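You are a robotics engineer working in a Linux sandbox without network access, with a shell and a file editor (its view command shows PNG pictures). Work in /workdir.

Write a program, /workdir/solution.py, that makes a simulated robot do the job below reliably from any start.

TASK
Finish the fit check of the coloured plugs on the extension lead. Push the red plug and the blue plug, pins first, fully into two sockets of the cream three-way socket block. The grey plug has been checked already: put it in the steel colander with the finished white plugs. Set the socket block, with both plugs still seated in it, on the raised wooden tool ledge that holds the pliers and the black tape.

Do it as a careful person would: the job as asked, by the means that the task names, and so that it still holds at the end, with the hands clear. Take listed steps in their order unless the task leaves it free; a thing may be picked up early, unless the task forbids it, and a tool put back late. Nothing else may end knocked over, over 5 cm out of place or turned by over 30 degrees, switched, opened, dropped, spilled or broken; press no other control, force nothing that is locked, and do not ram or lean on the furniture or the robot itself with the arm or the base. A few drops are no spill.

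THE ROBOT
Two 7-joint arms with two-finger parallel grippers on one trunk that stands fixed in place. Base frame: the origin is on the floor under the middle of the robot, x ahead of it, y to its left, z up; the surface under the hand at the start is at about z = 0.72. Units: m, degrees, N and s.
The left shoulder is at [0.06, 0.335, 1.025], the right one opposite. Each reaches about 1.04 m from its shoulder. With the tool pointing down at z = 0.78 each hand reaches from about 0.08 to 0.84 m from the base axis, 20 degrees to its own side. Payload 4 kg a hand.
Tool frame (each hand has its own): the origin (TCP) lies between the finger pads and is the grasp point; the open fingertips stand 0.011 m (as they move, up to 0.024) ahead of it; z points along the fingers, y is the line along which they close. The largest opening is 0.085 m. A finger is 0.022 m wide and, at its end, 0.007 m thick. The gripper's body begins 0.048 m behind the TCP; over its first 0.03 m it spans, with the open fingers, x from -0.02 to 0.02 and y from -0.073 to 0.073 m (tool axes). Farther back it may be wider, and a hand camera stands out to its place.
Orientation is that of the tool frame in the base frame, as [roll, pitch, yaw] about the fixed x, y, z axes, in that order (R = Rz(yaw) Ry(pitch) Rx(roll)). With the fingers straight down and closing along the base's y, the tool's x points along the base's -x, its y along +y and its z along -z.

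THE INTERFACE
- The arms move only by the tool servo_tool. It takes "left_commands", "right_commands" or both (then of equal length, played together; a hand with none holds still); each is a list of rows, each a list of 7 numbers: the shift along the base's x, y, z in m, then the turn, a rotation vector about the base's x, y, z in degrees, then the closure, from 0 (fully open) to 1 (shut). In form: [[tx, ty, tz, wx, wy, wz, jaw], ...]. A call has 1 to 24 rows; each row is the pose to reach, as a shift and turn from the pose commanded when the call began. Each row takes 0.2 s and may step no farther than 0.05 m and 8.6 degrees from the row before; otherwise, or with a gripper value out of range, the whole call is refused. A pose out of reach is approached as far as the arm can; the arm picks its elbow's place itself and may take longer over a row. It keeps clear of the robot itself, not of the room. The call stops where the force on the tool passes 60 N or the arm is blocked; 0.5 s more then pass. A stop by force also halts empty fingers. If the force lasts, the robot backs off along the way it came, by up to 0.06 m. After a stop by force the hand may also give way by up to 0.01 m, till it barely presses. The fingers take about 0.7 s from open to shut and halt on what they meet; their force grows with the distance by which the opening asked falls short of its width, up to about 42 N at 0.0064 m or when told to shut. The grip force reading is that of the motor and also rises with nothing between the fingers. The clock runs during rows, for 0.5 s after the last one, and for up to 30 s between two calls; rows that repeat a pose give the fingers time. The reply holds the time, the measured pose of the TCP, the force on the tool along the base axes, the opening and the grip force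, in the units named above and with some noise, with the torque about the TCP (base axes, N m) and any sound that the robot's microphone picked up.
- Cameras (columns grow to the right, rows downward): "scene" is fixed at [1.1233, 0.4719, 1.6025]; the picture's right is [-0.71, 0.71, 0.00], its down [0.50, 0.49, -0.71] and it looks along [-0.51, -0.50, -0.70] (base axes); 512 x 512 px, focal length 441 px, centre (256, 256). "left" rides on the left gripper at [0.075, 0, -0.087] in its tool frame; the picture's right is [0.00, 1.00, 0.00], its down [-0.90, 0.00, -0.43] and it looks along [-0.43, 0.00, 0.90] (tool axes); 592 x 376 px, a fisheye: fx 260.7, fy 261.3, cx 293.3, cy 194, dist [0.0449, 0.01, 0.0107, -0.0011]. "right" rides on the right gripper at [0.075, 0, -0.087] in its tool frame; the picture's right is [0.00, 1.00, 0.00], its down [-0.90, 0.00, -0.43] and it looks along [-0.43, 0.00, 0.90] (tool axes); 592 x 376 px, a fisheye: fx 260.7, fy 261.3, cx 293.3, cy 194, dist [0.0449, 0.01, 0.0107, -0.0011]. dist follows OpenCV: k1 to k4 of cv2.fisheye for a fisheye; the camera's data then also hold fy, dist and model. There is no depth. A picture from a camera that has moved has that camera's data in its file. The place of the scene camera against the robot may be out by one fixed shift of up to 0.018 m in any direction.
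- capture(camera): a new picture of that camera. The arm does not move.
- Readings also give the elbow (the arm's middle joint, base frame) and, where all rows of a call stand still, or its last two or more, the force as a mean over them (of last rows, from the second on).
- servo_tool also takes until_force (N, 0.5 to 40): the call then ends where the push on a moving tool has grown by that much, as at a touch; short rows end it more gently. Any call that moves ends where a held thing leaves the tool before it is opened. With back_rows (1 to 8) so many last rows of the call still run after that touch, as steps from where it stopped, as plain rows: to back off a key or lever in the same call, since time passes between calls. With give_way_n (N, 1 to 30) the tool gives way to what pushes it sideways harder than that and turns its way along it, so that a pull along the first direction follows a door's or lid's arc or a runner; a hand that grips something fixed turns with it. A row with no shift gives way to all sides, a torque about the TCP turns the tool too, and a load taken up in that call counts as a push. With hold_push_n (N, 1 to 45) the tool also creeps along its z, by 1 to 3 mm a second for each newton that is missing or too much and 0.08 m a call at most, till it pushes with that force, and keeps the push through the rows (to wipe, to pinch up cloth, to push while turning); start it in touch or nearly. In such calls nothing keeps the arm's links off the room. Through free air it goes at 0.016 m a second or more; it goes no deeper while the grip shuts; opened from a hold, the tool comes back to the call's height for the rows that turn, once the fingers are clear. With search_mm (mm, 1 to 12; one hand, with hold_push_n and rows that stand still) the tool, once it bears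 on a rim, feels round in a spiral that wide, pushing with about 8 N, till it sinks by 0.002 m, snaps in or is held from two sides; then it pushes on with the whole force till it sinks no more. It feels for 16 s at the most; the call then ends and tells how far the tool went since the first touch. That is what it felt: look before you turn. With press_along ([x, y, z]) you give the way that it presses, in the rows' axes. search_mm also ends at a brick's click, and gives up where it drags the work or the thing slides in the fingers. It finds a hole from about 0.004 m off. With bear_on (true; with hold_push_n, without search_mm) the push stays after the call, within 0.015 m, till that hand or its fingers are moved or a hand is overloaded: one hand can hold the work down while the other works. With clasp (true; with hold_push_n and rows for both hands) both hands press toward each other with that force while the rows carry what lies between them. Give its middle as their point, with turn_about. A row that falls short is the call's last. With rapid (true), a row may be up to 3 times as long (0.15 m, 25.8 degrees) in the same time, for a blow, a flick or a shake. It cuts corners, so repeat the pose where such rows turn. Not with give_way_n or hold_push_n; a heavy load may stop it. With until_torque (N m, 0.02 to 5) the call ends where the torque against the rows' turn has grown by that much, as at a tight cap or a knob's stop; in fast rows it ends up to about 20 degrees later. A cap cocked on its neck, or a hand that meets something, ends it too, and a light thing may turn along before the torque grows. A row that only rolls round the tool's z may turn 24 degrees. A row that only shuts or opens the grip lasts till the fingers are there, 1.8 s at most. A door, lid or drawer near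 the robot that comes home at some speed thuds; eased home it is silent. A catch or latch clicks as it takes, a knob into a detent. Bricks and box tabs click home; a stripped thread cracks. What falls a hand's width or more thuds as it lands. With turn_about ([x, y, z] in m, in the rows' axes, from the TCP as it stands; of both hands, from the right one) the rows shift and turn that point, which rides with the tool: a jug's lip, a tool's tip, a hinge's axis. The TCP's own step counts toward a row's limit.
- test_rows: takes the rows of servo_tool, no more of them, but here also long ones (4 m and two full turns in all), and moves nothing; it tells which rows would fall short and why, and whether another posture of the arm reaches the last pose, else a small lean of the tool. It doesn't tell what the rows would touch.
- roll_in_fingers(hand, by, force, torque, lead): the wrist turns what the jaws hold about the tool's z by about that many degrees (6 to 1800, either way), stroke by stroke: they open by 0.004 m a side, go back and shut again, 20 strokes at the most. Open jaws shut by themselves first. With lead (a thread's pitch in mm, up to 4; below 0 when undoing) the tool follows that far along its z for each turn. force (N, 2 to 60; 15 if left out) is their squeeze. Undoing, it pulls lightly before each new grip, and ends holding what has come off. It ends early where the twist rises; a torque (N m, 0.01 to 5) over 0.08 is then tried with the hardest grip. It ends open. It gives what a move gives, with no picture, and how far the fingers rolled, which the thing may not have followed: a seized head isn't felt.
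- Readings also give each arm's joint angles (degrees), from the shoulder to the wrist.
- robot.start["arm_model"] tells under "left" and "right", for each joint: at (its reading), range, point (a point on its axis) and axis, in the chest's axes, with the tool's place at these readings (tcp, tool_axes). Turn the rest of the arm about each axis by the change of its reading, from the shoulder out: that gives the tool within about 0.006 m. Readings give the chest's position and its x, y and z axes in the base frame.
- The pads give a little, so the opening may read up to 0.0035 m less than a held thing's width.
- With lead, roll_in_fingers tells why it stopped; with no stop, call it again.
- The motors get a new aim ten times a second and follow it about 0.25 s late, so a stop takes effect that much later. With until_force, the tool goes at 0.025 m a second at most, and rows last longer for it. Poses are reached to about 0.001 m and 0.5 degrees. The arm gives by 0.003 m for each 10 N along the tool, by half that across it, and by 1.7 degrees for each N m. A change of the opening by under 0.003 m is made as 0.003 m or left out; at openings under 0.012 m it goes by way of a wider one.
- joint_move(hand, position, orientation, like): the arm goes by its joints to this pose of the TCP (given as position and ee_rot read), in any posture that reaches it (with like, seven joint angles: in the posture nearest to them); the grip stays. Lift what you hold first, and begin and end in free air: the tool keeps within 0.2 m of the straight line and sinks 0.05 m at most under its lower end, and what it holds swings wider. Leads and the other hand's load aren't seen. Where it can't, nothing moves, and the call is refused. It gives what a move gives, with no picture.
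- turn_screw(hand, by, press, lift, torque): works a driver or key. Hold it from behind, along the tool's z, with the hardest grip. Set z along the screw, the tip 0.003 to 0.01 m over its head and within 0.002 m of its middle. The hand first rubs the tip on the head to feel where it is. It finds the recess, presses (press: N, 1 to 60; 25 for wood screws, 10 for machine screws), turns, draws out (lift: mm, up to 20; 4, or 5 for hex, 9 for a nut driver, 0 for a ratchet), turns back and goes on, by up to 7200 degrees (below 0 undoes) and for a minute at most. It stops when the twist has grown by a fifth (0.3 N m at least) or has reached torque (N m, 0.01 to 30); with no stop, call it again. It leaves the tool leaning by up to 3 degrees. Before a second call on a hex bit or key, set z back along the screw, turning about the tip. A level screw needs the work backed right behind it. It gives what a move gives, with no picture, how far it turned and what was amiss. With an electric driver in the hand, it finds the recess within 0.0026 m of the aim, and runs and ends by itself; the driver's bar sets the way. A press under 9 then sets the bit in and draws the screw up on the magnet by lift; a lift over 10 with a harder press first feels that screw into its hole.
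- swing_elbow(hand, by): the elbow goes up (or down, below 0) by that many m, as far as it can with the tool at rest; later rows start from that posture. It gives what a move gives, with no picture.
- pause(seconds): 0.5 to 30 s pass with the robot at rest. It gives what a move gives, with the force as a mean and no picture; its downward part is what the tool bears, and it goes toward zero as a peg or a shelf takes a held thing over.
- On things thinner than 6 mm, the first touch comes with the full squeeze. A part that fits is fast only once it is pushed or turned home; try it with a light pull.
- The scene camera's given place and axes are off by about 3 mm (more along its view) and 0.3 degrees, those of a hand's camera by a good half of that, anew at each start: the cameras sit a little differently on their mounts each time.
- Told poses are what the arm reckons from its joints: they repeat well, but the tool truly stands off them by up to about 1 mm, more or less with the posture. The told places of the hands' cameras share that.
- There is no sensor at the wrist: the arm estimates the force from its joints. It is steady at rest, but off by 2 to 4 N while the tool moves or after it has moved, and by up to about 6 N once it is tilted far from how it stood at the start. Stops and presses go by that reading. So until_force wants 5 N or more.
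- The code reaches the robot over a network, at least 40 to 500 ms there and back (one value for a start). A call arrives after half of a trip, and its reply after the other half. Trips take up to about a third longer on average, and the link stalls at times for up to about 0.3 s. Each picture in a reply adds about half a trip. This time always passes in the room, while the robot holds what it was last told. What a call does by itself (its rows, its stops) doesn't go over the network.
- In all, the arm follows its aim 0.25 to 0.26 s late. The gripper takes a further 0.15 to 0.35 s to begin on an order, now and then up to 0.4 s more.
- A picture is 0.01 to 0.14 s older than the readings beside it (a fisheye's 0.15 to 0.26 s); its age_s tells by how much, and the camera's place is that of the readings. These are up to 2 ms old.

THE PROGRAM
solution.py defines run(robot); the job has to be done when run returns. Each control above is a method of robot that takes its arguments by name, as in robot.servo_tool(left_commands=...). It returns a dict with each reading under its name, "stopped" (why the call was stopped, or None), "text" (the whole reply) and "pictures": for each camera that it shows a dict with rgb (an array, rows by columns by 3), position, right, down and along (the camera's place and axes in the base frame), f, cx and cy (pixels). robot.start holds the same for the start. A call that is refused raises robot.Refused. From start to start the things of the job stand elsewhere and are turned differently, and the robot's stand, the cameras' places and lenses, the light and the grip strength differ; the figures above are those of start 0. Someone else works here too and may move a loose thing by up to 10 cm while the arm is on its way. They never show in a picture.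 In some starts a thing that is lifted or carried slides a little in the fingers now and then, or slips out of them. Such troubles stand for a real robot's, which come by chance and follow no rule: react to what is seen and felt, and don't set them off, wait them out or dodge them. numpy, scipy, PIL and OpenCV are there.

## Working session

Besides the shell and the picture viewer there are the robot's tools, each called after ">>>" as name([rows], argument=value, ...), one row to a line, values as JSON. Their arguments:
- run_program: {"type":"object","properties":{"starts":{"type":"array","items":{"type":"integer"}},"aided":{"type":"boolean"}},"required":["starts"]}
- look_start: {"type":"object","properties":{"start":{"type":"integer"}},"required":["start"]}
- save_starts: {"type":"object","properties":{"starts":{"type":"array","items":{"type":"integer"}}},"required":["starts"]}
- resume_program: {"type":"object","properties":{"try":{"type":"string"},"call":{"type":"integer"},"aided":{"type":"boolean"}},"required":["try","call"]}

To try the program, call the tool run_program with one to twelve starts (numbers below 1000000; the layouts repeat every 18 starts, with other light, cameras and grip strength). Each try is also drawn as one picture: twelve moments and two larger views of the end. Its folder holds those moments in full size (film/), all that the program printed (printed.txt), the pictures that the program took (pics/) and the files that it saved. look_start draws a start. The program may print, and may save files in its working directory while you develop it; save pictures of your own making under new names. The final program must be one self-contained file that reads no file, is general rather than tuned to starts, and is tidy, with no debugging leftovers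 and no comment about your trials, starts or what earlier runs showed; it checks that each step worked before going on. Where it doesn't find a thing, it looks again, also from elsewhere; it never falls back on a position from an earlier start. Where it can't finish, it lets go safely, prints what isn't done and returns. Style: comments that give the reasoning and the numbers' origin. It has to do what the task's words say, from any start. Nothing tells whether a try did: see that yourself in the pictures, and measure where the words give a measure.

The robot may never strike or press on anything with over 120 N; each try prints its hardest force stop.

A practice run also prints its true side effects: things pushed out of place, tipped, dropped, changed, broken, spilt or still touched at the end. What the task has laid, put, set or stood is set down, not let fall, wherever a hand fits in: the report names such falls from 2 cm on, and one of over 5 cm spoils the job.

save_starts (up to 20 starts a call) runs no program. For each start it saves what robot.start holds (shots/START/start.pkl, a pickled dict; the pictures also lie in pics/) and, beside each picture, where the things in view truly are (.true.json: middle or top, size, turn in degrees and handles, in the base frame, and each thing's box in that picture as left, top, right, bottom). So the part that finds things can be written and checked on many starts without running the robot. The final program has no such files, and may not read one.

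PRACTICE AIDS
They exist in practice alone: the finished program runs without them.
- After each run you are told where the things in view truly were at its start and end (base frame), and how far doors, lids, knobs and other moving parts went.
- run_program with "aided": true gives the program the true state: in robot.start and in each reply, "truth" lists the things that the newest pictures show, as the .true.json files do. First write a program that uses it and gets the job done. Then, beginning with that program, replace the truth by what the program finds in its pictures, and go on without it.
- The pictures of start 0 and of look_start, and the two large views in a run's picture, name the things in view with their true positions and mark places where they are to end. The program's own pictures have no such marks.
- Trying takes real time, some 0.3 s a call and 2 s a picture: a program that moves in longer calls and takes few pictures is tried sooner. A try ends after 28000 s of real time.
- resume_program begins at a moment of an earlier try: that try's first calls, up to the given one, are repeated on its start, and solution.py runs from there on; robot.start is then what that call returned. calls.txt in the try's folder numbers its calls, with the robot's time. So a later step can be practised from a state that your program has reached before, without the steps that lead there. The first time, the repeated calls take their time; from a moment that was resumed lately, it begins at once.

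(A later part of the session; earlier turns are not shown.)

```bash
cd /workdir && cat build.sh && wc -l src/*.py && cat src/a_head.py src/b_vision.py
```

```text
#!/bin/sh
cd /workdir
if [ "$1" = final ]; then cat src/a_head.py src/b_vision.py src/c_motion.py src/d_job.py > solution.py
else cat src/a_head.py src/b_vision.py src/c_motion.py src/d_job.py src/z_dev.py $2 > solution.py; fi
python3 -c "import ast;ast.parse(open('solution.py').read())" && wc -l solution.py
  153 src/a_head.py
  388 src/b_vision.py
  210 src/c_motion.py
  637 src/d_job.py
   47 src/z_dev.py
 1435 total
"""Fit check of two plugs on an extension lead.

The plugs lie flat but have to go in pins down, and the desk is too far out for
one hand to turn them so. The left hand therefore lifts a plug by its sides and
passes it to the right one, which takes it from the tail and pushes it straight
down. The right hand then lays the grey plug in the colander, and the left one
sets the block on the ledge.

Everything is found with the hand cameras, heights are confirmed by touch, and
each thing is looked at again just before it is gripped, as it may have been
moved. Lengths are in m, angles in degrees, forces in N, all in the base frame.
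"""
from collections import Counter
from contextlib import suppress
from dataclasses import dataclass, replace
from functools import partial

import cv2
import numpy as np
from scipy.spatial.transform import Rotation

UP = np.array([0.0, 0.0, 1.0])
DESK = 0.72                        # from the task

# Sizes of the things, measured in close-ups from the hand cameras and in the grip.
PLUG_THICK, PLUG_WIDE = 0.015, 0.0285
PLUG_FRONT, PLUG_TAIL = 0.010, -0.027     # along the pins, from the middle of the wide part
PIN_LONG, PIN_RADIUS, PIN_OFFSET = 0.0173, 0.002, 0.0095
BLOCK_LONG, BLOCK_WIDE, BLOCK_HIGH = 0.089, 0.037, 0.021
SOCKET_PITCH = 0.028               # each socket's two holes lie across the block
SEATED_HIGH = BLOCK_HIGH + PLUG_FRONT - PLUG_TAIL
LEAD_THICK = 0.005
COLANDER_RADIUS, COLANDER_HIGH = 0.106, 0.085
LEDGE_WIDE, LEDGE_HIGH = 0.228, 0.085

# The outer sockets leave room for the fingers. The block's x points to its lead; the red
# plug catches in the socket at that end and the blue one at the other, else they sit loose.
SOCKETS = {"red": SOCKET_PITCH, "blue": -SOCKET_PITCH}

# Outlines seen from above, anticlockwise, in each thing's own axes. Of the ledge only
# the front part is used, and its place is the middle of its front edge.
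_side = [(PLUG_FRONT, 0.014), (-0.0105, 0.0137), (-0.018, 0.009), (PLUG_TAIL, 0.0095)]
_square = np.array([(1, 1), (-1, 1), (-1, -1), (1, -1), (1, 1)]) / 2
_ring = np.radians(np.arange(0, 360, 10))
PLUG_OUTLINE = np.array(_side + [(x, -y) for x, y in _side[::-1]] + _side[:1])
EDGE_OUTLINE = _square * [PLUG_FRONT - PLUG_TAIL, PLUG_THICK]     # a plug on its narrow side
BLOCK_OUTLINE = _square * [BLOCK_LONG, BLOCK_WIDE]
SIDE_OUTLINE = _square * [BLOCK_HIGH, BLOCK_LONG]                 # the block on its side
LEDGE_FRONT = np.multiply([(1, 1), (0, 1), (0, -1), (1, -1)], [0.11, LEDGE_WIDE / 2])
COLANDER_OUTLINE = COLANDER_RADIUS * np.c_[np.cos(_ring), np.sin(_ring)]
HOLES = np.array([(i * SOCKET_PITCH, j * PIN_OFFSET) for i in (-1, 0, 1) for j in (-1, 1)])
SCREWS = np.array([(-SOCKET_PITCH / 2, 0.0), (SOCKET_PITCH / 2, 0.0)])

# Colours are (log R/G, log B/G, mean log brightness), which the exposure only shifts.
# The desk mat serves as the grey card: pictures are shifted till it has this colour.
MAT_COLOUR = np.array([0.24, -0.10, 4.4])


class Trouble(Exception):
    """A step did not work out; the message says what was seen or felt."""


class OutOfReach(Trouble):
    """An arm fell short of a pose."""


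# --------------------------------------------------------------------------- geometry

def heading(angle):
    """Level unit vector(s) at this angle from the base's x."""
    a = np.radians(angle)
    return np.stack([np.cos(a), np.sin(a), np.zeros_like(a)], -1)


def bearing(vector):
    return float(np.degrees(np.arctan2(vector[1], vector[0])))


def apart(a, b):
    """The level distance between points."""
    return np.linalg.norm((np.asarray(a) - b)[..., :2], axis=-1)


def at_height(point, z):
    return np.array([point[0], point[1], z])


def wrap(angle, near=0.0, period=360.0):
    """The equivalent of an angle that lies closest to `near`."""
    return (angle - near + period / 2) % period - period / 2 + near


def ramp(value, low, high):
    return np.clip((value - low) / (high - low), 0, 1)


def lattice(*axes):
    """All combinations of the given values, as one flat array for each axis."""
    return [values.ravel() for values in np.meshgrid(*axes, indexing="ij")]


@dataclass
class Place:
    """Where a thing stands: the point under its middle, and the way its own x points."""
    point: np.ndarray
    angle: float = 0.0
    score: float = 0.0
    on_edge: bool = False       # a thing may come to rest so after a fall

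    def at(self, along=0.0, across=0.0, height=0.0):
        along, across, height = (np.asarray(v, float)[..., None] for v in (along, across, height))
        return (self.point + along * heading(self.angle) + across * heading(self.angle + 90)
                + height * UP)

    def shifted(self, *where):
        return replace(self, point=self.at(*where))

    def local(self, points):
        """How far the points lie along and across from here."""
        return [(points - self.point) @ heading(self.angle + turn) for turn in (0, 90)]

    def gap(self, points, long, wide):
        """How far the points keep from a rectangle of this size at this place."""
        along, across = self.local(points)
        return np.maximum(np.abs(along) - long / 2, np.abs(across) - wide / 2).min()

    def rated(self, rate):
        return float(rate(lambda *where: self.at(*where)[None])[0])

    def near(self, other, distance, angle):
        return (apart(self.point, other.point) < distance
                and abs(wrap(self.angle - other.angle)) < angle)


@dataclass
class Grid:
    """A raster over the desk or ledge, on which pictures are laid out as seen from above."""
    low: tuple
    high: tuple
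    cell: float = 0.003
    floor: float = DESK

    def points(self, height=0.0):
        xs, ys = (np.arange(a, b, self.cell) for a, b in zip(self.low, self.high))
        return np.stack(np.broadcast_arrays(xs[:, None], ys[None, :], self.floor + height), -1)

    @staticmethod
    def around(point, reach):
        return Grid(point[:2] - reach, point[:2] + reach, floor=point[2])


WORKSPACE = Grid((0.3, -0.6), (0.85, 0.35))      # what the hands reach of the desk

# --------------------------------------------------------------------------- seeing

class View:
    """One hand camera picture, and how much each of its pixels looks like each material."""

    def __init__(self, picture, mat=None):
        """`mat` is the colour that the mat had in this camera's last picture, if any."""
        self.origin = np.float32(picture["position"])
        self.axes = np.float32([picture[k] for k in ("right", "down", "along")])
        self.focal = np.float32([picture["f"], picture["fy"]])
        self.centre = np.float32([picture["cx"], picture["cy"]])
        self.dist = np.float32([*picture["dist"][::-1], 1.0])
        # The offset of 6 grey levels keeps grain in dark parts from passing as colour.
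        logs = np.log(cv2.GaussianBlur(picture["rgb"].astype(np.float32), (0, 0), 0.6) + 6)
        self.colour = np.dstack([logs[..., 0] - logs[..., 1], logs[..., 2] - logs[..., 1],
                                 logs.mean(2)])
        # The hand's own fingers come into the picture about 25 rows under its centre.
        self.clear = np.ones(logs.shape[:2], np.float32)
        self.clear[int(self.centre[1]) + 25:] = 0
        # A camera's colour cast is steady; only its exposure follows what it sees.
        if mat is None:
            self.mat = self.mat_colour(MAT_COLOUR, (0.16, 0.10, 0.06))
        else:
            self.mat = np.append(mat[:2], self.mat_colour(mat, (0.05,))[2])
        self.colour += np.float32(MAT_COLOUR - self.mat)

    def pixels(self, points):
        """OpenCV's fisheye model."""
        seen = (np.float32(points) - self.origin) @ self.axes.T
        radius = np.hypot(seen[..., 0], seen[..., 1]) + 1e-9
        angle = np.arctan2(radius, seen[..., 2])
        spread = angle * np.polyval(self.dist, angle ** 2)
        return self.centre + self.focal * seen[..., :2] * (spread / radius)[..., None]

    def sample(self, image, points):
        """The image's values at an array of points in the room; 0 outside the picture."""
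        points = np.asarray(points)
        where = self.pixels(points.reshape(-1, points.shape[-2], 3)).astype(np.float32)
        values = cv2.remap(image, where[..., 0], where[..., 1], cv2.INTER_LINEAR)
        return values.reshape(points.shape[:-1] + image.shape[2:])

    def mat_colour(self, expected, spreads):
        """The commonest colour on the desk among those near the mat's expected one."""
        points = Grid((0.4, -0.4), (0.8, 0.2), 0.004).points()
        blurred = cv2.GaussianBlur(self.colour, (0, 0), 1.5)
        colours = self.sample(blurred, points)[self.sample(self.clear, points) > 0.99]
        found = expected
        for spread in spreads:
            near = colours[(np.linalg.norm(colours[:, :2] - found[:2], axis=1) < spread)
                           & (np.abs(colours[:, 2] - found[2]) < 0.65)]
            if len(near) < 500:
                return expected
            found = np.median(near, axis=0)
        return found

    def like(self, material):
        """0 to 1 for each pixel. The limits lie midway between the materials' colours."""
        red, blue, light = np.moveaxis(self.colour, 2, 0)
        light = light - MAT_COLOUR[2]

        def near(r, b, low, high):
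            return 1 - ramp(np.hypot(red - r, blue - b), low, high)

        if material == "red":           # wood and the orange tester are short of blue too
            share = ramp(red + 0.8 * np.minimum(blue, 0), 0.4, 0.7)
        elif material == "blue":
            share = ramp(blue - red, 0.1, 0.45) * ramp(blue, 0.0, 0.2)
        elif material == "green":
            share = ramp(-red, 0.05, 0.25) * ramp(-red - blue, 0.1, 0.3)
        elif material == "grey":
            share = near(0.02, 0.02, 0.11, 0.2) * ramp(light, 0.15, 0.4)
        elif material == "cream":
            share = near(0.06, -0.12, 0.2, 0.3) * ramp(light, 0.25, 0.55)
        elif material == "steel":
            share = near(0.06, -0.08, 0.14, 0.24) * ramp(light, 0.0, 0.3)
        elif material == "brass":
            share = ramp(-blue, 0.2, 0.45) * (1 - ramp(red, 0.35, 0.5))
        elif material == "lead":        # told only from the things that it may lie on
            share = near(0.15, -0.07, 0.2, 0.35) * (1 - ramp(light, 0.1, 0.35))
        elif material == "wood":        # the ledge's, which is yellower than the desk's
            share = ramp(-blue, 0.25, 0.45) * ramp(-blue - red, -0.05, 0.1)
        else:
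            share = near(*MAT_COLOUR[:2], 0.08, 0.16) * (1 - ramp(np.abs(light), 0.35, 0.6))
        return share.astype(np.float32)


def best_place(rate, start, shift, turn, steps=3, rounds=4):
    """Search ever finer grids of shifts and turns about `start` for the best rating.

    rate(spread) gives a rating for each candidate, where spread(along, across, height)
    turns points in the thing's axes into an array of candidates by points by 3.
    """
    best = start
    for _ in range(rounds):
        shifts = np.linspace(-shift, shift, 2 * steps + 1)
        turns = np.linspace(-turn, turn, 2 * max(2, int(turn / 10)) + 1) if turn else [0.0]
        dx, dy, angle = lattice(shifts, shifts, turns)
        angle = angle + best.angle
        middle = best.point + np.c_[dx, dy, 0 * dx]
        ahead, left = heading(angle), heading(angle + 90)

        def spread(along, across, height):
            return (middle[:, None] + along[:, None] * ahead[:, None]
                    + across[:, None] * left[:, None] + np.asarray(height)[..., None] * UP)

        ratings = rate(spread)
        i = int(np.argmax(ratings))
        best = Place(middle[i], float(wrap(angle[i])), float(ratings[i]))
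        shift, turn = 1.2 * shift / steps, min(turn / 2, 10)
    return best


def scan(view, rate):
    """The best of all places, 8 mm apart, within 0.3 m of the point under the camera."""
    return best_place(rate, Place(at_height(view.origin, DESK)), 0.3, 0, steps=38, rounds=1)


def best_of(places, least):
    """The best place rated above `least`, or None. A perfect fit of one cue rates 1, and
    each finder's limit lies between what its thing and what the clutter round it rates."""
    return max((p for p in places if p.score > least), key=lambda p: p.score, default=None)


def outline_rating(view, mask, outline, high, gaps):
    """Rates a prism's place: its top is to lie on the mask, its surroundings off it.

    Side faces may be lit or shaded, so they count for neither: beyond an edge that
    faces the camera, the surroundings are taken at the prism's foot.
    """
    points, normals = [], []
    for a, b in zip(outline, outline[1:]):
        length = np.linalg.norm(b - a)
        count = max(1, round(length / (2 * gaps[1])))
        points += [a + (b - a) * (k + 0.5) / count for k in range(count)]
        normals += [np.array([b[1] - a[1], a[0] - b[0]]) / length] * count
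    points, normals = np.array(points), np.array(normals)
    inner = np.vstack([points - gap * normals for gap in gaps])
    outer = np.vstack([points + gap * normals for gap in gaps])

    def rate(spread):
        top, around = spread(*inner.T, high), spread(*outer.T, high)
        facing = np.sum((around - top) * (view.origin - around), -1) > 0
        around[..., 2] -= high * facing
        return view.sample(mask, top).mean(1) - view.sample(mask, around).mean(1)

    return rate


def blobs(view, mask, grid, height, size, most):
    """The points under the strongest blobs of about this radius at this height."""
    points = grid.points(height)
    plan = view.sample(mask, points)
    # Wide patches, such as the floor and glare, are taken out lest their corners count.
    wide = np.ones((int(3 * size / grid.cell) | 1,) * 2, np.uint8)
    plan = cv2.morphologyEx(plan, cv2.MORPH_TOPHAT, wide)
    strength = (cv2.GaussianBlur(plan, (0, 0), 0.6 * size / grid.cell)
                - cv2.GaussianBlur(plan, (0, 0), 1.6 * size / grid.cell))
    found = []
    while len(found) < most and strength.max() > 0.12:
        peak = points[np.unravel_index(np.argmax(strength), strength.shape)]
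        found.append(peak - height * UP)
        strength[apart(points, peak) < 2 * size] = 0
    return found


def find_plug(view, name, grid):
    """A plug of this colour on the desk (its x along the pins), or None."""
    mask, brass = view.like(name), view.like("brass")
    flat = outline_rating(view, mask, PLUG_OUTLINE, PLUG_THICK, (0.001, 0.0025))
    edgewise = outline_rating(view, mask, EDGE_OUTLINE, PLUG_WIDE, (0.001, 0.0025))
    along, across = lattice(PLUG_FRONT + np.linspace(0.006, 0.014, 3), [-PIN_OFFSET, PIN_OFFSET])

    def with_pins(spread):      # the outline alone hardly tells the front from the tail
        on, between = (view.sample(brass, spread(along, across * k, PLUG_THICK / 2)).mean(1)
                       for k in (1.0, 0.2))
        return flat(spread) + 0.15 * (on - between)

    def fit(rough, fine, seed):
        place = best_place(rough, Place(seed), 0.012, 180, steps=4, rounds=2)
        place = best_place(fine, place, 0.002, 5, rounds=3)
        place.on_edge = fine is edgewise
        if name == "grey":
            place.score -= off_grey(view, place)
        return place

    # Steel tools and white plugs share the grey one's hue, so more is tried and asked for it.
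    most, least = (10, 0.65) if name == "grey" else (3, 0.45)
    seeds = blobs(view, mask, grid, PLUG_THICK, 0.015, most)
    lying = best_of([fit(with_pins, flat, seed) for seed in seeds], least)
    if lying and lying.score > 0.75:
        return lying
    return best_of([fit(edgewise, edgewise, seed) for seed in seeds], 0.8) or lying


def off_grey(view, plug):
    """0 for the grey plug, and 0.4 or more for a white one, which is lighter and less blue."""
    across, high = (0.003, PLUG_WIDE) if plug.on_edge else (0.008, PLUG_THICK)
    face = plug.at(*lattice([-0.008, 0, 0.006], [-across, across], [high]))
    _, blue, light = np.median(view.sample(view.colour, face), axis=0)
    whiteness = light - MAT_COLOUR[2] - 6 * blue      # grey 0.5 to 0.7, white from 0.88
    return 2 * max(0.0, abs(whiteness - 0.58) - 0.08)


def darkness(view):
    """How much darker than its bright surroundings a small spot is, from 0 to 1."""
    light = view.colour[..., 2]
    kernel = cv2.getStructuringElement(cv2.MORPH_ELLIPSE, (19, 19))
    closed = cv2.morphologyEx(light, cv2.MORPH_CLOSE, kernel)
    return ((1 - np.exp(light - closed)) * ramp(closed - MAT_COLOUR[2], 0.1, 0.4)).astype("f4")


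def holes_rating(view, holes):
    """Rates a block's place: dark within each round hole, light just outside of it."""
    dark = darkness(view)
    ring = heading(np.arange(0, 360, 45.0))[:, :2]
    inner = np.vstack([hole + 0.0016 * ring for hole in holes])
    # A flat slot joins each hole on its inner side, so only the outer half is ringed.
    arc = heading(np.arange(-10, 191, 25.0))[:, :2]
    outer = np.vstack([hole + 0.0032 * arc * [1, np.sign(hole[1])] for hole in holes])
    return lambda spread: (view.sample(dark, spread(*inner.T, BLOCK_HIGH)).mean(1)
                           - view.sample(dark, spread(*outer.T, BLOCK_HIGH)).mean(1))


def standing_rating(view, name):
    """Rates a block's place by the colour seen where this plug stands if it is seated."""
    mask = view.like(name)
    inside = lattice(SOCKETS[name] + np.array([-0.005, 0.005]), [-0.007, 0.007],
                     np.linspace(BLOCK_HIGH + 0.004, SEATED_HIGH - 0.003, 4))
    return lambda spread: view.sample(mask, spread(*inside)).mean(1)


def find_block(view, grid, seated):
    """The socket block with these plugs in it, or None. Empty, it may be either way round."""
    mask = view.like("cream")
    for name in seated:     # a seated plug hides the block and its surroundings alike
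        mask = np.maximum(mask, 0.6 * view.like(name))
    body = outline_rating(view, mask, BLOCK_OUTLINE, BLOCK_HIGH, (0.002, 0.004))
    taken = [SOCKETS[name] for name in seated]
    holes = holes_rating(view, HOLES[~np.isin(HOLES[:, 0], taken)])
    plugs = [standing_rating(view, name) for name in seated]

    def shape(spread):
        return body(spread) + 0.3 * sum(rate(spread) for rate in plugs)

    seeds = blobs(view, mask, grid, BLOCK_HIGH, 0.022, 8)
    for name in seated:
        seeds += blobs(view, view.like(name), grid, SEATED_HIGH - 0.015, 0.012, 1)
    rough = [best_place(shape, Place(seed), 0.03, 180 if seated else 90, steps=5, rounds=2)
             for seed in seeds]
    return best_of([best_place(lambda spread: shape(spread) + holes(spread), place, 0.005, 6, 4)
                    for place in rough if place.score > 0.4], 0.95)


def find_toppled(view, grid):
    """The block lying on its side (its x the way that both plugs stick out), or None."""
    cream, plugs = view.like("cream"), np.maximum(view.like("red"), view.like("blue"))
    body = outline_rating(view, cream, SIDE_OUTLINE, BLOCK_WIDE, (0.002, 0.004))
    inside = lattice(BLOCK_HIGH / 2 + np.array([0.006, 0.016, 0.026]),
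                     np.add.outer(list(SOCKETS.values()), [-0.005, 0.005]).ravel(), [PLUG_WIDE])

    def rate(spread):
        return body(spread) + view.sample(plugs, spread(*inside)).mean(1)

    rough = [best_place(rate, Place(seed), 0.03, 180, steps=5, rounds=2)
             for seed in blobs(view, cream, grid, BLOCK_WIDE, 0.015, 8)]
    place = best_of([best_place(rate, place, 0.004, 6) for place in rough], 1.5)
    return place and replace(place, on_edge=True)


def lead_on_top(view, name, place, seated):
    """The points where the lead lies on a plug, or on the block clear of its seated plugs."""
    spots = np.transpose(lattice(np.arange(-42, 43) * 0.001, np.arange(-16, 17) * 0.001))
    along, across = spots.T
    if name == "block":
        high, marks = BLOCK_HIGH, [(HOLES, 0.0055), (SCREWS, 0.004)]
        plain = np.all([np.abs(along - SOCKETS[plug]) > 0.04 for plug in seated], axis=0)
    else:
        high, marks = PLUG_THICK, [(np.zeros((1, 2)), 0.0045)]       # a screw in its middle
        half_wide = np.where(along > -0.008, 0.011, 0.006)           # 3 mm within its outline
        plain = (np.abs(along + 0.008) < 0.015) & (np.abs(across) < half_wide)
    for centres, radius in marks:
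        plain = plain & (apart(spots[:, None], centres).min(1) > radius)
    points = place.at(along, across, high)
    covered = points[plain & (view.sample(view.like("lead"), points) > 0.6)]
    return covered if len(covered) >= 15 else covered[:0]      # under 15 mm2 is a speck


def came_along(before, after, block, lift):
    """Whether the block rose by `lift` between two views, rather than staying."""
    points = block.at(*lattice(np.arange(-0.05, 0.05, 0.001), np.arange(-0.025, 0.025, 0.001),
                               [BLOCK_HIGH]))
    points = points[before.sample(before.clear, points) > 0.99]
    was = before.sample(before.like("cream"), points)
    stayed, rose = (np.abs(after.sample(after.like("cream"), points + z * UP) - was).mean()
                    for z in (0, lift))
    return rose < stayed


def lead_mark(view, block, end):
    """How dark the middle of this end face (+1 or -1) is against the rest of it."""
    across, heights = np.linspace(-0.013, 0.013, 27), np.linspace(0.005, 0.011, 4)
    face = block.at(end * BLOCK_LONG / 2, across[:, None], heights[None, :])
    profile = view.sample(view.colour[..., 2], face).mean(1)
    return np.percentile(profile, 80) - profile[np.abs(across) < 0.007].min()


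def pin_to_hole(view, block, name, hand):
    """The level shift that takes a plug, standing on the block beside its socket, over it.

    The camera sees the nearer pin and the nearer holes side by side in one plane, so
    its own errors cancel. `hand` is the place of the TCP, its x toward the camera.
    """
    row = np.sign(heading(hand.angle) @ heading(block.angle + 90)) * PIN_OFFSET
    holes = holes_rating(view, np.array([(SOCKETS[name], row), (0.0, row)]))
    block = best_place(holes, block, 0.005, 0, steps=10, rounds=3)

    # Only the pin is yellow; its edge is sharper in brightness. Its tip is a half sphere.
    edge = PIN_RADIUS * np.vstack([heading(np.linspace(-90, 90, 7))[:, :2], [(-1, 1), (-1, -1)]])

    def rate(spread):
        inside, outside = (view.sample(view.colour, spread(*(k * edge.T), PIN_RADIUS))
                           for k in (0.55, 1.45))
        step = outside - inside
        return (step[..., 1] + 0.5 * np.minimum(step[..., 2], 0.3)).mean(1)

    expected = Place(at_height(hand.at(PIN_OFFSET), DESK + BLOCK_HIGH), hand.angle)
    pin = best_place(rate, expected, 0.005, 0, steps=10, rounds=3)
    if block.score < 0.2 or pin.score < 0.15:
        return None
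    return block.at(SOCKETS[name], row, BLOCK_HIGH) - pin.point


def find_colander(view):
    """The middle of the colander, or None. Its sharp rim tells it from glare on the desk."""
    steel, light = cv2.GaussianBlur(view.like("steel"), (0, 0), 1.5), view.colour[..., 2].copy()

    def rate(spread):
        def rings(image, *radii):
            points = np.vstack([COLANDER_OUTLINE * radius for radius in radii])
            return view.sample(image, spread(*points.T, COLANDER_HIGH))

        rim = np.clip(rings(light, 0.98) - rings(light, 1.05), -0.5, 0.5)
        bowl, around = rings(steel, 0.97, 0.85, 0.6), rings(steel, 1.06, 1.15)
        return bowl.mean(1) - around.mean(1) + rim.mean(1)

    return best_of([best_place(rate, scan(view, rate), 0.01, 0)], 0.72)


def grey_inside(view, middle):
    """Whether the colander shows a plug-sized patch, darker and bluer than the white plugs."""
    points = Grid(middle[:2] - 0.08, middle[:2] + 0.08, 0.001).points(2 * PLUG_THICK)
    inside = (apart(points, middle) < 0.08) & (view.sample(view.clear, points) > 0.99)
    colours = cv2.GaussianBlur(view.sample(view.colour, points), (0, 0), 1.5)
    red, blue, light = np.moveaxis(colours - np.median(colours[inside], axis=0), 2, 0)
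    patch = inside * ramp(blue - red, 0.01, 0.05) * ramp(-light, 0.05, 0.2)
    return cv2.GaussianBlur(patch, (0, 0), 7).max() > 0.2       # the plug 0.3 or more, steel 0.1


def find_ledge(view):
    """The top of the raised wooden ledge (its x away from the robot), or None."""
    # Closing fills in the dark lines of the grain, which are up to 8 pixels wide.
    wood = cv2.morphologyEx(view.like("wood"), cv2.MORPH_CLOSE, np.ones((11, 11), np.uint8))
    wood = cv2.GaussianBlur(wood * view.clear, (0, 0), 1.5)
    top = outline_rating(view, wood, LEDGE_FRONT, LEDGE_HIGH, (0.003, 0.008, 0.02, 0.03))
    foot = best_place(top, scan(view, top), 0.01, 4)
    return best_of([foot.shifted(0, 0, LEDGE_HIGH)], 0.55)


def free_lane(view, ledge):
    """The middle of the widest bare strip across the ledge, or None if the block has no room."""
    along = np.arange(0.025, 0.25, 0.002)       # the first 25 mm are its rounded edge
    across = np.arange(-LEDGE_WIDE / 2 + 0.015, BLOCK_LONG / 2 + 0.01, 0.002)
    points = ledge.at(along[:, None], across[None, :])
    # The wood's redness is 0.3 or more, even in its dark grain; that of the tools is under 0.1.
    redness = view.sample(view.colour[..., 0] * view.clear, points)
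    taken = cv2.GaussianBlur(redness, (0, 0), 1.0).min(1) < 0.2
    taken[[0, -1]] = True
    room = np.abs(along[:, None] - along[taken]).min(1)
    return ledge.shifted(along[np.argmax(room)]) if room.max() > BLOCK_WIDE / 2 + 0.008 else None


def room_on_mat(view):
    """For each point of the workspace, the radius of the bare mat round it."""
    bare = view.sample(view.like("mat") * view.clear, WORKSPACE.points())
    bare = cv2.GaussianBlur(bare, (0, 0), 2.0) > 0.45      # blurred so that the lead passes
    return WORKSPACE.cell * cv2.distanceTransform(bare.astype(np.uint8), cv2.DIST_L2, 5)
```

```bash
cd /workdir && cat src/c_motion.py
```

```text
# --------------------------------------------------------------------------- moving

FINGER_WIDE, FINGER_THICK = 0.022, 0.013     # 7 mm thick at its end, 13 mm higher up
WRIST_BACK, WRIST_REACH = 0.31, 0.705        # from the arm model, 20 mm short of full stretch
CLEAR = DESK + 0.15     # TCP height at which a held plug passes over the ledge and colander
TIP_GAP = 0.002         # fingertips over the desk in a grip: deep, yet clear of the arm's error
OVER_LEAD = LEAD_THICK + 0.0005 - TIP_GAP    # so much higher they clear a lead on the desk
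ROWS, ROW_SHIFT, ROW_TURN = 24, 0.04, 8.2    # for one call, within the interface's limits
FULL_OPENING = 0.085
TOUCH = 7               # the force reading is off by up to 4 N in motion
PUSH = 28               # push fits take up to 24 N, and the reading may be 4 N high


def turned(vector):
    return Rotation.from_rotvec(vector, degrees=True).as_matrix()


def attitude(azimuth, lean=0.0):
    """Tool axes with the camera toward `azimuth` and the fingers down, or leaning that way."""
    upright = np.column_stack([heading(azimuth), heading(azimuth - 90), -UP])
    return turned(lean * heading(azimuth - 90)) @ upright


def split(axes):
    """Tool axes as the azimuth of an upright hand and the rotation vector that tilts it."""
    hinge = np.cross(-UP, axes[:, 2])
    size = np.linalg.norm(hinge)
    tilt = hinge / (size + 1e-12) * np.degrees(np.arctan2(size, -axes[2, 2]))
    return bearing(turned(-tilt) @ axes[:, 0]), tilt


def fingertips(opening):
    """How far the fingertips stand ahead of the TCP: 11 to 24 mm, as they swing on links."""
    return 0.011 + 0.057 * (np.sqrt(1 - (opening / 0.114 - 0.1) ** 2) - 0.764)


def tcp_for(tips, axes, opening):
    """The TCP that puts the lowest edge of the fingertips level with this point, and over it."""
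    return tips + FINGER_WIDE / 2 * abs(axes[2, 0]) * UP - fingertips(opening) * axes[:, 2]


class Arm:
    """One arm. It keeps its commanded pose, as rows are relative to that and not to readings."""

    def __init__(self, robot, side, shoulder, middle, rest, posture):
        """`middle` is the azimuth in the middle of the wrist's range, `rest` is (point,
        azimuth) and `posture` the joint angles there that leave each joint most room."""
        self.robot, self.side, self.shoulder = robot, side, np.array(shoulder)
        self.middle, self.rest, self.posture = middle, rest, posture
        self.readings = robot.start
        self.jaw, self.azimuth = 0.0, middle
        self.load = None        # the width of what it holds
        self.mat = None         # the mat's colour in its camera
        self.snapped = False    # whether a plug was heard to catch
        self.parked = False
        self.adopt_readings()

    @property
    def width(self):
        return self.readings[f"{self.side}_gripper_width"]

    @property
    def height(self):
        return self.readings[f"{self.side}_position"][2]

    def adopt_readings(self):
        self.point = np.array(self.readings[f"{self.side}_position"])
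        angles = self.readings[f"{self.side}_ee_rot"]
        self.axes = Rotation.from_euler("xyz", angles, degrees=True).as_matrix()
        self.azimuth = wrap(split(self.axes)[0], self.azimuth)

    def reaches(self, point, axes):
        return np.linalg.norm(point - WRIST_BACK * axes[:, 2] - self.shoulder) < WRIST_REACH

    def check_load(self):
        if self.load and self.width < self.load - 0.005:     # the pads give 3.5 mm
            self.load = None
            raise Trouble(f"a held thing slipped out near the {self.side} hand")

    def look(self):
        view = View(self.robot.capture(camera=self.side)["pictures"][self.side], self.mat)
        self.mat = view.mat
        return view

    def look_from(self, point, axes):
        """A view from this pose, or from as near to it as the arm gets."""
        with suppress(OutOfReach):
            self.travel(point, axes)
        return self.look()

    def play(self, poses, **options):
        """Run one call of (point, axes) rows; False if it ended at a touch."""
        rows = [np.r_[point - self.point,
                      Rotation.from_matrix(axes @ self.axes.T).as_rotvec(degrees=True),
                      self.jaw].tolist() for point, axes in poses]
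        try:
            self.readings = self.robot.servo_tool(**{f"{self.side}_commands": rows}, **options)
        except self.robot.Refused as refusal:
            raise Trouble(f"a move of the {self.side} arm was refused: {refusal}") from refusal
        self.parked = False
        self.snapped |= any(line.startswith("heard") and "snap" in line
                            for line in self.readings["text"].splitlines())
        stopped, short = self.readings["stopped"], "out of reach" in self.readings["text"]
        for _, axes in poses:
            self.azimuth = wrap(split(axes)[0], self.azimuth)
        if stopped or short or "hold_push_n" in options:
            self.adopt_readings()
        else:
            self.point, self.axes = poses[-1]
        self.check_load()
        if stopped and (not options or "left the tool" in stopped):
            raise Trouble(f"the {self.side} arm was stopped: {stopped}")
        if short:
            raise OutOfReach(f"the {self.side} arm fell short of {np.round(poses[-1][0], 3)}")
        return not stopped

    def move(self, point=None, axes=None, step=ROW_SHIFT, **options):
        """Go straight to a pose, turning the way round that keeps the wrist in its range."""
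        start, azimuth, tilt = self.point, self.azimuth, split(self.axes)[1]
        shift = np.zeros(3) if point is None else point - start
        goal, goal_tilt = split(self.axes if axes is None else axes)
        goal = wrap(goal, azimuth)
        if abs(goal - self.middle) > 200:
            goal = wrap(goal, self.middle)
        turn, tip = goal - azimuth, goal_tilt - tilt
        swing = abs(turn) + np.linalg.norm(tip)
        count = 1 + int(max(np.linalg.norm(shift) / step, swing / ROW_TURN))
        poses = [(start + k * shift, turned(tilt + k * tip) @ attitude(azimuth + k * turn))
                 for k in np.arange(1, count + 1) / count]
        return all(self.play(poses[i:i + ROWS], **options) for i in range(0, count, ROWS))

    def rise(self, by):
        self.move(self.point + by * UP)

    def travel(self, point, axes=None):
        """Go to a pose by way of a height that clears everything on the desk."""
        if apart(point, self.point) > 0.03:
            if self.point[2] < CLEAR - 0.02:
                self.move(at_height(self.point, CLEAR))
            if point[2] < CLEAR:
                self.move(at_height(point, CLEAR), axes)
        self.move(point, axes)

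    def lower(self, z, force=TOUCH, step=0.003):
        """Go straight down, to this height at most; True if something stopped the hand."""
        return not self.move(at_height(self.point, z), step=step, until_force=force)

    def aim_fingers(self, opening):
        """Set the opening that the fingers take on during the next move."""
        self.jaw = float(np.clip(1 - opening / FULL_OPENING, 0, 1))

    def open(self, opening):
        self.load = None
        self.aim_fingers(opening)
        self.play([(self.point, self.axes)] * 2)

    def shut(self):
        self.aim_fingers(0)
        self.play([(self.point, self.axes)] * 3)
        return self.width

    def shut_on(self, width, with_lead=False):
        """Shut; True if the fingers then hold a thing of this width, and it alone.

        A clean grip reads true to 0.7 mm and is over in 3 s. A lead that is pinched too
        gives, so it may add only 1 mm, but then the three rows run their full 5.4 s.
        """
        began = self.readings["t"]
        excess = self.shut() - width
        clean = excess < 0.0008 and self.readings["t"] - began < 4.5
        if -0.0025 < excess < LEAD_THICK and (clean or with_lead):
            self.load = width
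        return self.load is not None

    def grip(self, point, axes, width, opening, shallow=False, with_lead=False):
        """Go down to a pose and shut, or higher up if the lead is felt there; True if it holds."""
        self.move(point + (BLOCK_HIGH + 0.005) * UP, axes)
        if self.lower(point[2] + shallow * OVER_LEAD, step=0.005):
            if self.height > point[2] + LEAD_THICK + 0.001:
                return False
            self.rise(0.0015)       # a finger only stood on the lead
        while not self.shut_on(width, with_lead):
            missed = self.width < width - 0.0025
            self.open(opening)
            if missed or self.point[2] > point[2] + LEAD_THICK:
                return False
            self.rise(OVER_LEAD)    # twice so leaves 6 mm of a plug between the pads
        return True

    def park(self):
        """Rise, and go by the joints to the rest pose, which also unwinds the wrist."""
        if self.parked:
            return
        if self.point[2] < DESK + 0.2:
            with suppress(OutOfReach):
                self.move(at_height(self.point, DESK + 0.22))
        point, azimuth = self.rest
        try:
            self.readings = self.robot.joint_move(hand=self.side, position=point,
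                                                  orientation=[180, 0, azimuth], like=self.posture)
        except self.robot.Refused:
            self.move(np.array(point), attitude(azimuth))
        else:
            self.azimuth = azimuth
            self.adopt_readings()
            self.check_load()
            if self.readings["stopped"]:
                raise Trouble(f"the {self.side} arm was stopped: {self.readings['stopped']}")
        self.parked = True
```

```bash
cd /workdir && sed -n 1,330p src/d_job.py
```

```text
# --------------------------------------------------------------------------- the job

HOVER = 0.062           # fingertips then pass just over a seated plug
SPARE = 0.0055          # opening to spare on each side of a plug; pictures are good to 3 mm
IN_LEFT = fingertips(PLUG_WIDE) + TIP_GAP - PLUG_THICK / 2     # a plug's middle ahead of the TCP
IN_RIGHT = fingertips(PLUG_THICK) + 0.007      # its front face: the fingers stay 7 mm back
PIN_REACH = IN_RIGHT + PIN_LONG

# The plug changes hands low over the middle of the desk, its pins 38 degrees off plumb:
# that shares the quarter turn between the wrists and keeps both hands off the desk.
MEETING = np.array([0.52, -0.07, DESK + 0.11])
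GIVING = attitude(135, -52)
TAKING = GIVING[:, [1, 2, 0]]

# Places of the right hand from which its camera covers the desk, the first one best.
LOOKOUTS = [(0.56, -0.2), (0.46, -0.05), (0.46, -0.38), (0.66, -0.05), (0.68, -0.35)]
LOOKOUT_HEIGHT = DESK + 0.28

LEAN = 20               # leaning out so adds 0.1 m of reach, enough for the colander
ATTEMPTS = 8            # at each step, before the job is given up


def title(name):
    return "socket block" if name == "block" else f"{name} plug"


def footprint(name):
    """Length and width of a thing about its place; a plug's pins reach as far as its tail."""
    return (BLOCK_LONG, BLOCK_WIDE) if name == "block" else (-2 * PLUG_TAIL, PLUG_WIDE)


def half_turns(angle, near):
    """The angle or its opposite, whichever lies nearer."""
    return wrap(angle, near, 180)


def athwart(block):
    """Axes of the right hand that close along the block, as on a plug standing in it."""
    return attitude(half_turns(block.angle + 90, 30))


class Job:
    def __init__(self, robot):
        # Each arm rests far out on its own side, so that the other can reach across the desk.
        self.left = Arm(robot, "left", (0.06, 0.335, 1.025), 315,
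                        ([0.45, 0.42, LOOKOUT_HEIGHT], 225), [-13, 15, 0, 98, 0, 67, 148])
        self.right = Arm(robot, "right", (0.06, -0.335, 1.025), 20,
                         ([0.42, -0.48, LOOKOUT_HEIGHT], 0), [-22, 14, 0, 99, 0, 67, 22])
        self.places = {}        # what lies on the desk, as last seen
        self.mat_room = None    # where things may be set aside
        self.seated = []        # plugs that stand in the block
        self.finished = set()   # plugs that are known to be where they belong
        self.loose = Counter()  # how often each plug failed to catch
        self.lead_known = False
        self.ledge = None
        self.lane = None        # the bare strip across the ledge that is to take the block

    def other(self, arm):
        return self.left if arm is self.right else self.right

    # ---- finding things

    def find(self, view, name, grid):
        if name != "block":
            return find_plug(view, name, grid)
        block = find_block(view, grid, self.seated)
        if block and not self.seated and name in self.places:
            block.angle = half_turns(block.angle, self.places[name].angle)
        if block is None and self.ledge:      # it has been carried, so it may have fallen
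            return find_toppled(view, grid)
        return block

    def survey(self, *needed):
        """Find afresh all that lies on the desk, from more places till the needed are seen.

        The green plug is no part of the job; it is noted only to keep the fingers off it.
        """
        names = [name for name in ("block", "red", "blue", "grey", "green")
                 if name not in self.seated and name not in self.finished]
        found = {}
        self.left.park()
        for i, point in enumerate(LOOKOUTS):
            view = self.right.look_from(at_height(point, LOOKOUT_HEIGHT), attitude(0))
            if i == 0:
                self.mat_room = room_on_mat(view)
            for name in names:
                place = found.get(name) or self.find(view, name, WORKSPACE)
                if place:
                    found[name] = place
            if all(name in found for name in needed):
                known = self.places | found
                self.places = {name: known[name] for name in names if name in known}
                return
        missing = [title(name) for name in needed if name not in found]
        raise Trouble("cannot see the " + " or the ".join(missing))

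    def close_in(self, arm, name, pose):
        """Hover over a thing, following it till it is seen where it was expected.

        pose(place) gives the hand's point and axes. Returns the last view.
        """
        jaw = arm.jaw
        for _ in range(6):
            expected, arm.jaw = self.places[name], jaw
            point, axes = pose(expected)
            if self.cramped(expected):
                point = point + (LEDGE_HIGH + 0.01 - HOVER) * UP
            arm.travel(point, axes)
            view = arm.look()
            seen = self.find(view, name, Grid.around(expected.point, 0.14))
            if seen and name == "block" and (seen.on_edge or self.cramped(seen)):
                self.retrieve(arm, seen)
                seen = None
            if seen is None:
                self.survey(name)
                self.other(arm).park()
                continue
            self.places[name] = seen
            if seen.on_edge:
                self.tip_over(arm, name)
            elif seen.near(expected, 0.015, 15) and not self.cramped(expected):
                return view
        raise Trouble(f"cannot get a steady look at the {title(name)}")

    def room(self, name, hand, opening):
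        """The least gap between the other things and fingers that are lowered at this place."""
        def fingers(wide, thick):
            along, across = np.linspace(-wide, wide, 5) / 2, opening / 2 + np.linspace(0, thick, 4)
            return hand.at(*lattice(along, np.r_[across, -across], [0]))

        low = fingers(FINGER_WIDE, FINGER_THICK)
        high = fingers(0.04, 0.03)      # the knuckles, level with the tail of a seated plug
        gaps = [place.gap(low, *footprint(other))
                for other, place in self.places.items() if other != name]
        if name != "block":
            gaps += [self.places["block"].shifted(SOCKETS[plug]).gap(high, PLUG_THICK, PLUG_WIDE)
                     for plug in self.seated]
        return min(gaps, default=np.inf)

    def neighbour(self, name):
        """The thing of the job, if any, that stands near enough to be in the fingers' way."""
        gaps = {other: place.gap(self.places[name].point, *footprint(other))
                for other, place in self.places.items() if other not in (name, "green")}
        return min((other for other in gaps if gaps[other] < 0.04), key=gaps.get, default=None)

    def free_spot(self, near, radius):
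        """The nearest point that both hands reach and that has this much bare mat round it."""
        points = WORKSPACE.points()
        room = self.mat_room.copy()
        for arm in (self.left, self.right):
            room[apart(points, arm.shoulder) > WRIST_REACH - 0.04] = -1
        usable = points[room >= min(radius, room.max())]
        return usable[np.argmin(apart(usable, near))]

    # ---- handling things

    def pick(self, arm, name, attitudes, clear_way=True):
        """Grip a thing across its width, in the first of attitudes(place) that is in reach.

        With clear_way, a neighbour that leaves no room for the fingers is moved first.
        Returns by how much the grip is higher than the deepest one.
        """
        width, spare = (BLOCK_WIDE, 0.009) if name == "block" else (PLUG_WIDE, SPARE)
        opening = width + 2 * spare
        shifts = ([(along * 0.001, 0) for along in (0, -14, 14, -28, 28)] if name == "block"
                  else [(0, across * 0.001) for across in sorted(range(-4, 5), key=abs)])

        def pose(place, height=TIP_GAP + HOVER, along=0.0, across=0.0):
            for axes in attitudes(place):
                if arm.reaches(tcp_for(place.point, axes, width), axes):
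                    return tcp_for(place.at(along, across, height), axes, width), axes
            raise Trouble(f"the {title(name)} is out of the {arm.side} hand's reach")

        def gap(shift):     # the least room on either side of the fingers; 7 mm is plenty
            room = self.room(name, self.places[name].shifted(*shift), opening)
            # The fingers taper, so they wedge their way into a gap that is 3 mm too narrow.
            return min(room + 0.003, spare - abs(shift[1]), 0.007)

        for attempt in range(4):
            self.other(arm).park()
            self.uncover(arm, name, pose, opening)
            shifts.sort(key=gap, reverse=True)
            neighbour = self.neighbour(name)
            if clear_way and neighbour and (attempt == 2 or gap(shifts[0]) < 0):
                self.set_aside(neighbour, clear_way=False)
                clear_way = False
                continue
            point, axes = pose(self.places[name], TIP_GAP, *shifts[attempt])
            # The lead winds between the coloured plugs, so they are gripped above it from the
            # outset. When nothing else helps, it is gripped along with the block.
            if arm.grip(point, axes, width, opening, shallow=name in SOCKETS,
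                        with_lead=name == "block" and attempt == 3):
                if name != "block":
                    del self.places[name]
                return arm.point[2] - point[2]
            arm.rise(HOVER)
        raise Trouble(f"the fingers find no clean grip on the {title(name)}")

    def tip_over(self, arm, name):
        """Lay a plug that stands on its edge flat, by brushing its top toward the freer side."""
        plug, opening = self.places[name], 0.05
        side = max((1, -1), key=lambda k: self.room(name, plug.shifted(0, k * 0.02), 0))
        axes = attitude(half_turns(plug.angle, arm.azimuth))
        # The fingertips pass over the block and over the plug once it lies.
        start, end = (tcp_for(plug.at(0, side * across, BLOCK_HIGH + 0.002), axes, opening)
                      for across in (0.005, 0.04))
        arm.aim_fingers(opening)
        arm.move(at_height(start, arm.point[2]), axes)
        if not arm.lower(start[2], step=0.005):
            arm.move(end, step=0.01)
        arm.rise(HOVER)

    def set_down(self, arm, lowest):
        """Lower what is held till it stands, and let go; `lowest` bounds the fingertips."""
        if not arm.lower(tcp_for(lowest * UP, arm.axes, arm.load)[2]):
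            raise Trouble("nothing took the held thing where it was to be set down")
        arm.open(arm.load + 0.011)

    def put_on_desk(self, arm, spot):
        tips = partial(tcp_for, axes=arm.axes, opening=arm.load)
        arm.move(at_height(arm.point, max(arm.point[2], tips(spot + 0.03 * UP)[2])))
        arm.move(at_height(tips(spot), arm.point[2]))
        self.set_down(arm, DESK - 0.008)
        arm.rise(HOVER)

    def set_aside(self, name, clear_way=True):
        """Move a thing, with the nearer hand, to the nearest bare spot that both hands reach."""
        point = self.places[name].point
        arm = min((self.left, self.right), key=lambda arm: apart(arm.shoulder, point))
        spot = self.free_spot(point, footprint(name)[0] / 2 + 0.017)
        self.pick(arm, name, lambda at: [attitude(half_turns(at.angle, arm.middle))], clear_way)
        if name != "block":
            arm.move(at_height(arm.point, CLEAR - 0.03))
        self.put_on_desk(arm, spot)
        self.survey(name)

    def bring_in_reach(self, arm, name, attitudes):
        """Have the other hand move a thing nearer if this one cannot reach it."""
        place = self.places[name]
        if not any(arm.reaches(tcp_for(place.point, axes, 0), axes) for axes in attitudes(place)):
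            self.set_aside(name)

    # ---- the lead

    def find_lead_end(self):
        """Turn the block's x to its lead, which shows as a dark spot on one end face."""
        block, marks = self.places["block"], {}
        axes = athwart(block)
        for end in (1, -1):
            view = self.right.look_from(block.at(end * 0.13, 0, 0.135) - 0.02 * axes[:, 0], axes)
            seen = self.find(view, "block", Grid.around(block.point, 0.08))
            if not (seen and seen.near(block, 0.015, 15)):
                raise Trouble("the socket block is no longer where it was")
            marks[end] = lead_mark(view, seen, end)
        if marks[-1] > marks[1]:
            block.angle = wrap(block.angle + 180)
        self.lead_known = True

    def uncover(self, arm, name, pose, opening):
        """Hover over a thing as close_in does, and take the lead off it if it lies there."""
        for lifts_left in range(4, -1, -1):
            arm.aim_fingers(opening)
            view = self.close_in(arm, name, pose)
            covered = lead_on_top(view, name, self.places[name], self.seated)
            if not (len(covered) and lifts_left):
                return
            self.lift_lead(arm, name, covered)

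    def lift_lead(self, arm, name, covered):
        """Pinch the lead and carry it sideways off a thing, by a short way and not onto another."""
        neighbours = apart(covered[:, None], covered) < 0.02
        stretch = covered[neighbours[np.argmax(neighbours.sum(1))]]
        middle = stretch.mean(0)
        across = np.linalg.svd(stretch - middle)[2][1]
        corners = self.places[name].at(*(BLOCK_OUTLINE if name == "block" else PLUG_OUTLINE).T)

        def shift(way):     # 25 mm more than it takes, as the lead springs back
            return way * (((corners - middle) @ way).max() + 0.025)

        def cost(way):
            others = [apart(middle + shift(way), place.point)
                      for other, place in self.places.items() if other != name]
            return np.linalg.norm(shift(way)) - min(others + [0.05])

        axes = attitude(half_turns(bearing(across) + 90, arm.middle))
        point = tcp_for(middle + 0.0007 * UP, axes, 0)
        arm.aim_fingers(0.018)
        arm.move(at_height(point, arm.point[2]), axes)
        arm.move(point + 0.02 * UP)
        if arm.lower(point[2]):
            arm.rise(0.001)
        if 0.001 < arm.shut() < LEAD_THICK + 0.002:
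            arm.rise(0.008)
            arm.move(arm.point + shift(min((across, -across), key=cost)), step=0.012)
            arm.lower(point[2])
        arm.open(0.018)
        arm.rise(0.03)

    # ---- the plugs

    def seat_plugs(self):
        self.right.park()       # into a posture from which its wrist can turn either way
        while waiting := [name for name in SOCKETS if name not in self.finished]:
            self.seat_next(waiting)

    def seat_next(self, waiting):
        def upright(place):
            return [attitude(place.angle)]

        def above(block):
            return block.at(0, 0, 0.1), athwart(block)

        def leeway(name):
            """How far this plug, once seated, would stand from one that is yet to be gripped."""
            socket = self.places["block"].at(SOCKETS[name])
            return min([apart(socket, self.places[other].point)
                        for other in waiting if other != name] + [0.07])

        name = next((name for name in waiting if name in self.seated), None)
        if name is None:
            self.survey("block", *waiting)
            self.bring_in_reach(self.right, "block", upright)
            self.uncover(self.right, "block", above, FULL_OPENING)
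            if not self.lead_known:
                self.find_lead_end()
            name = max(waiting, key=leeway)
            self.bring_in_reach(self.left, name, upright)
            self.hand_over(self.pick(self.left, name, upright))
            self.insert(name)
        while not self.caught(name):
```

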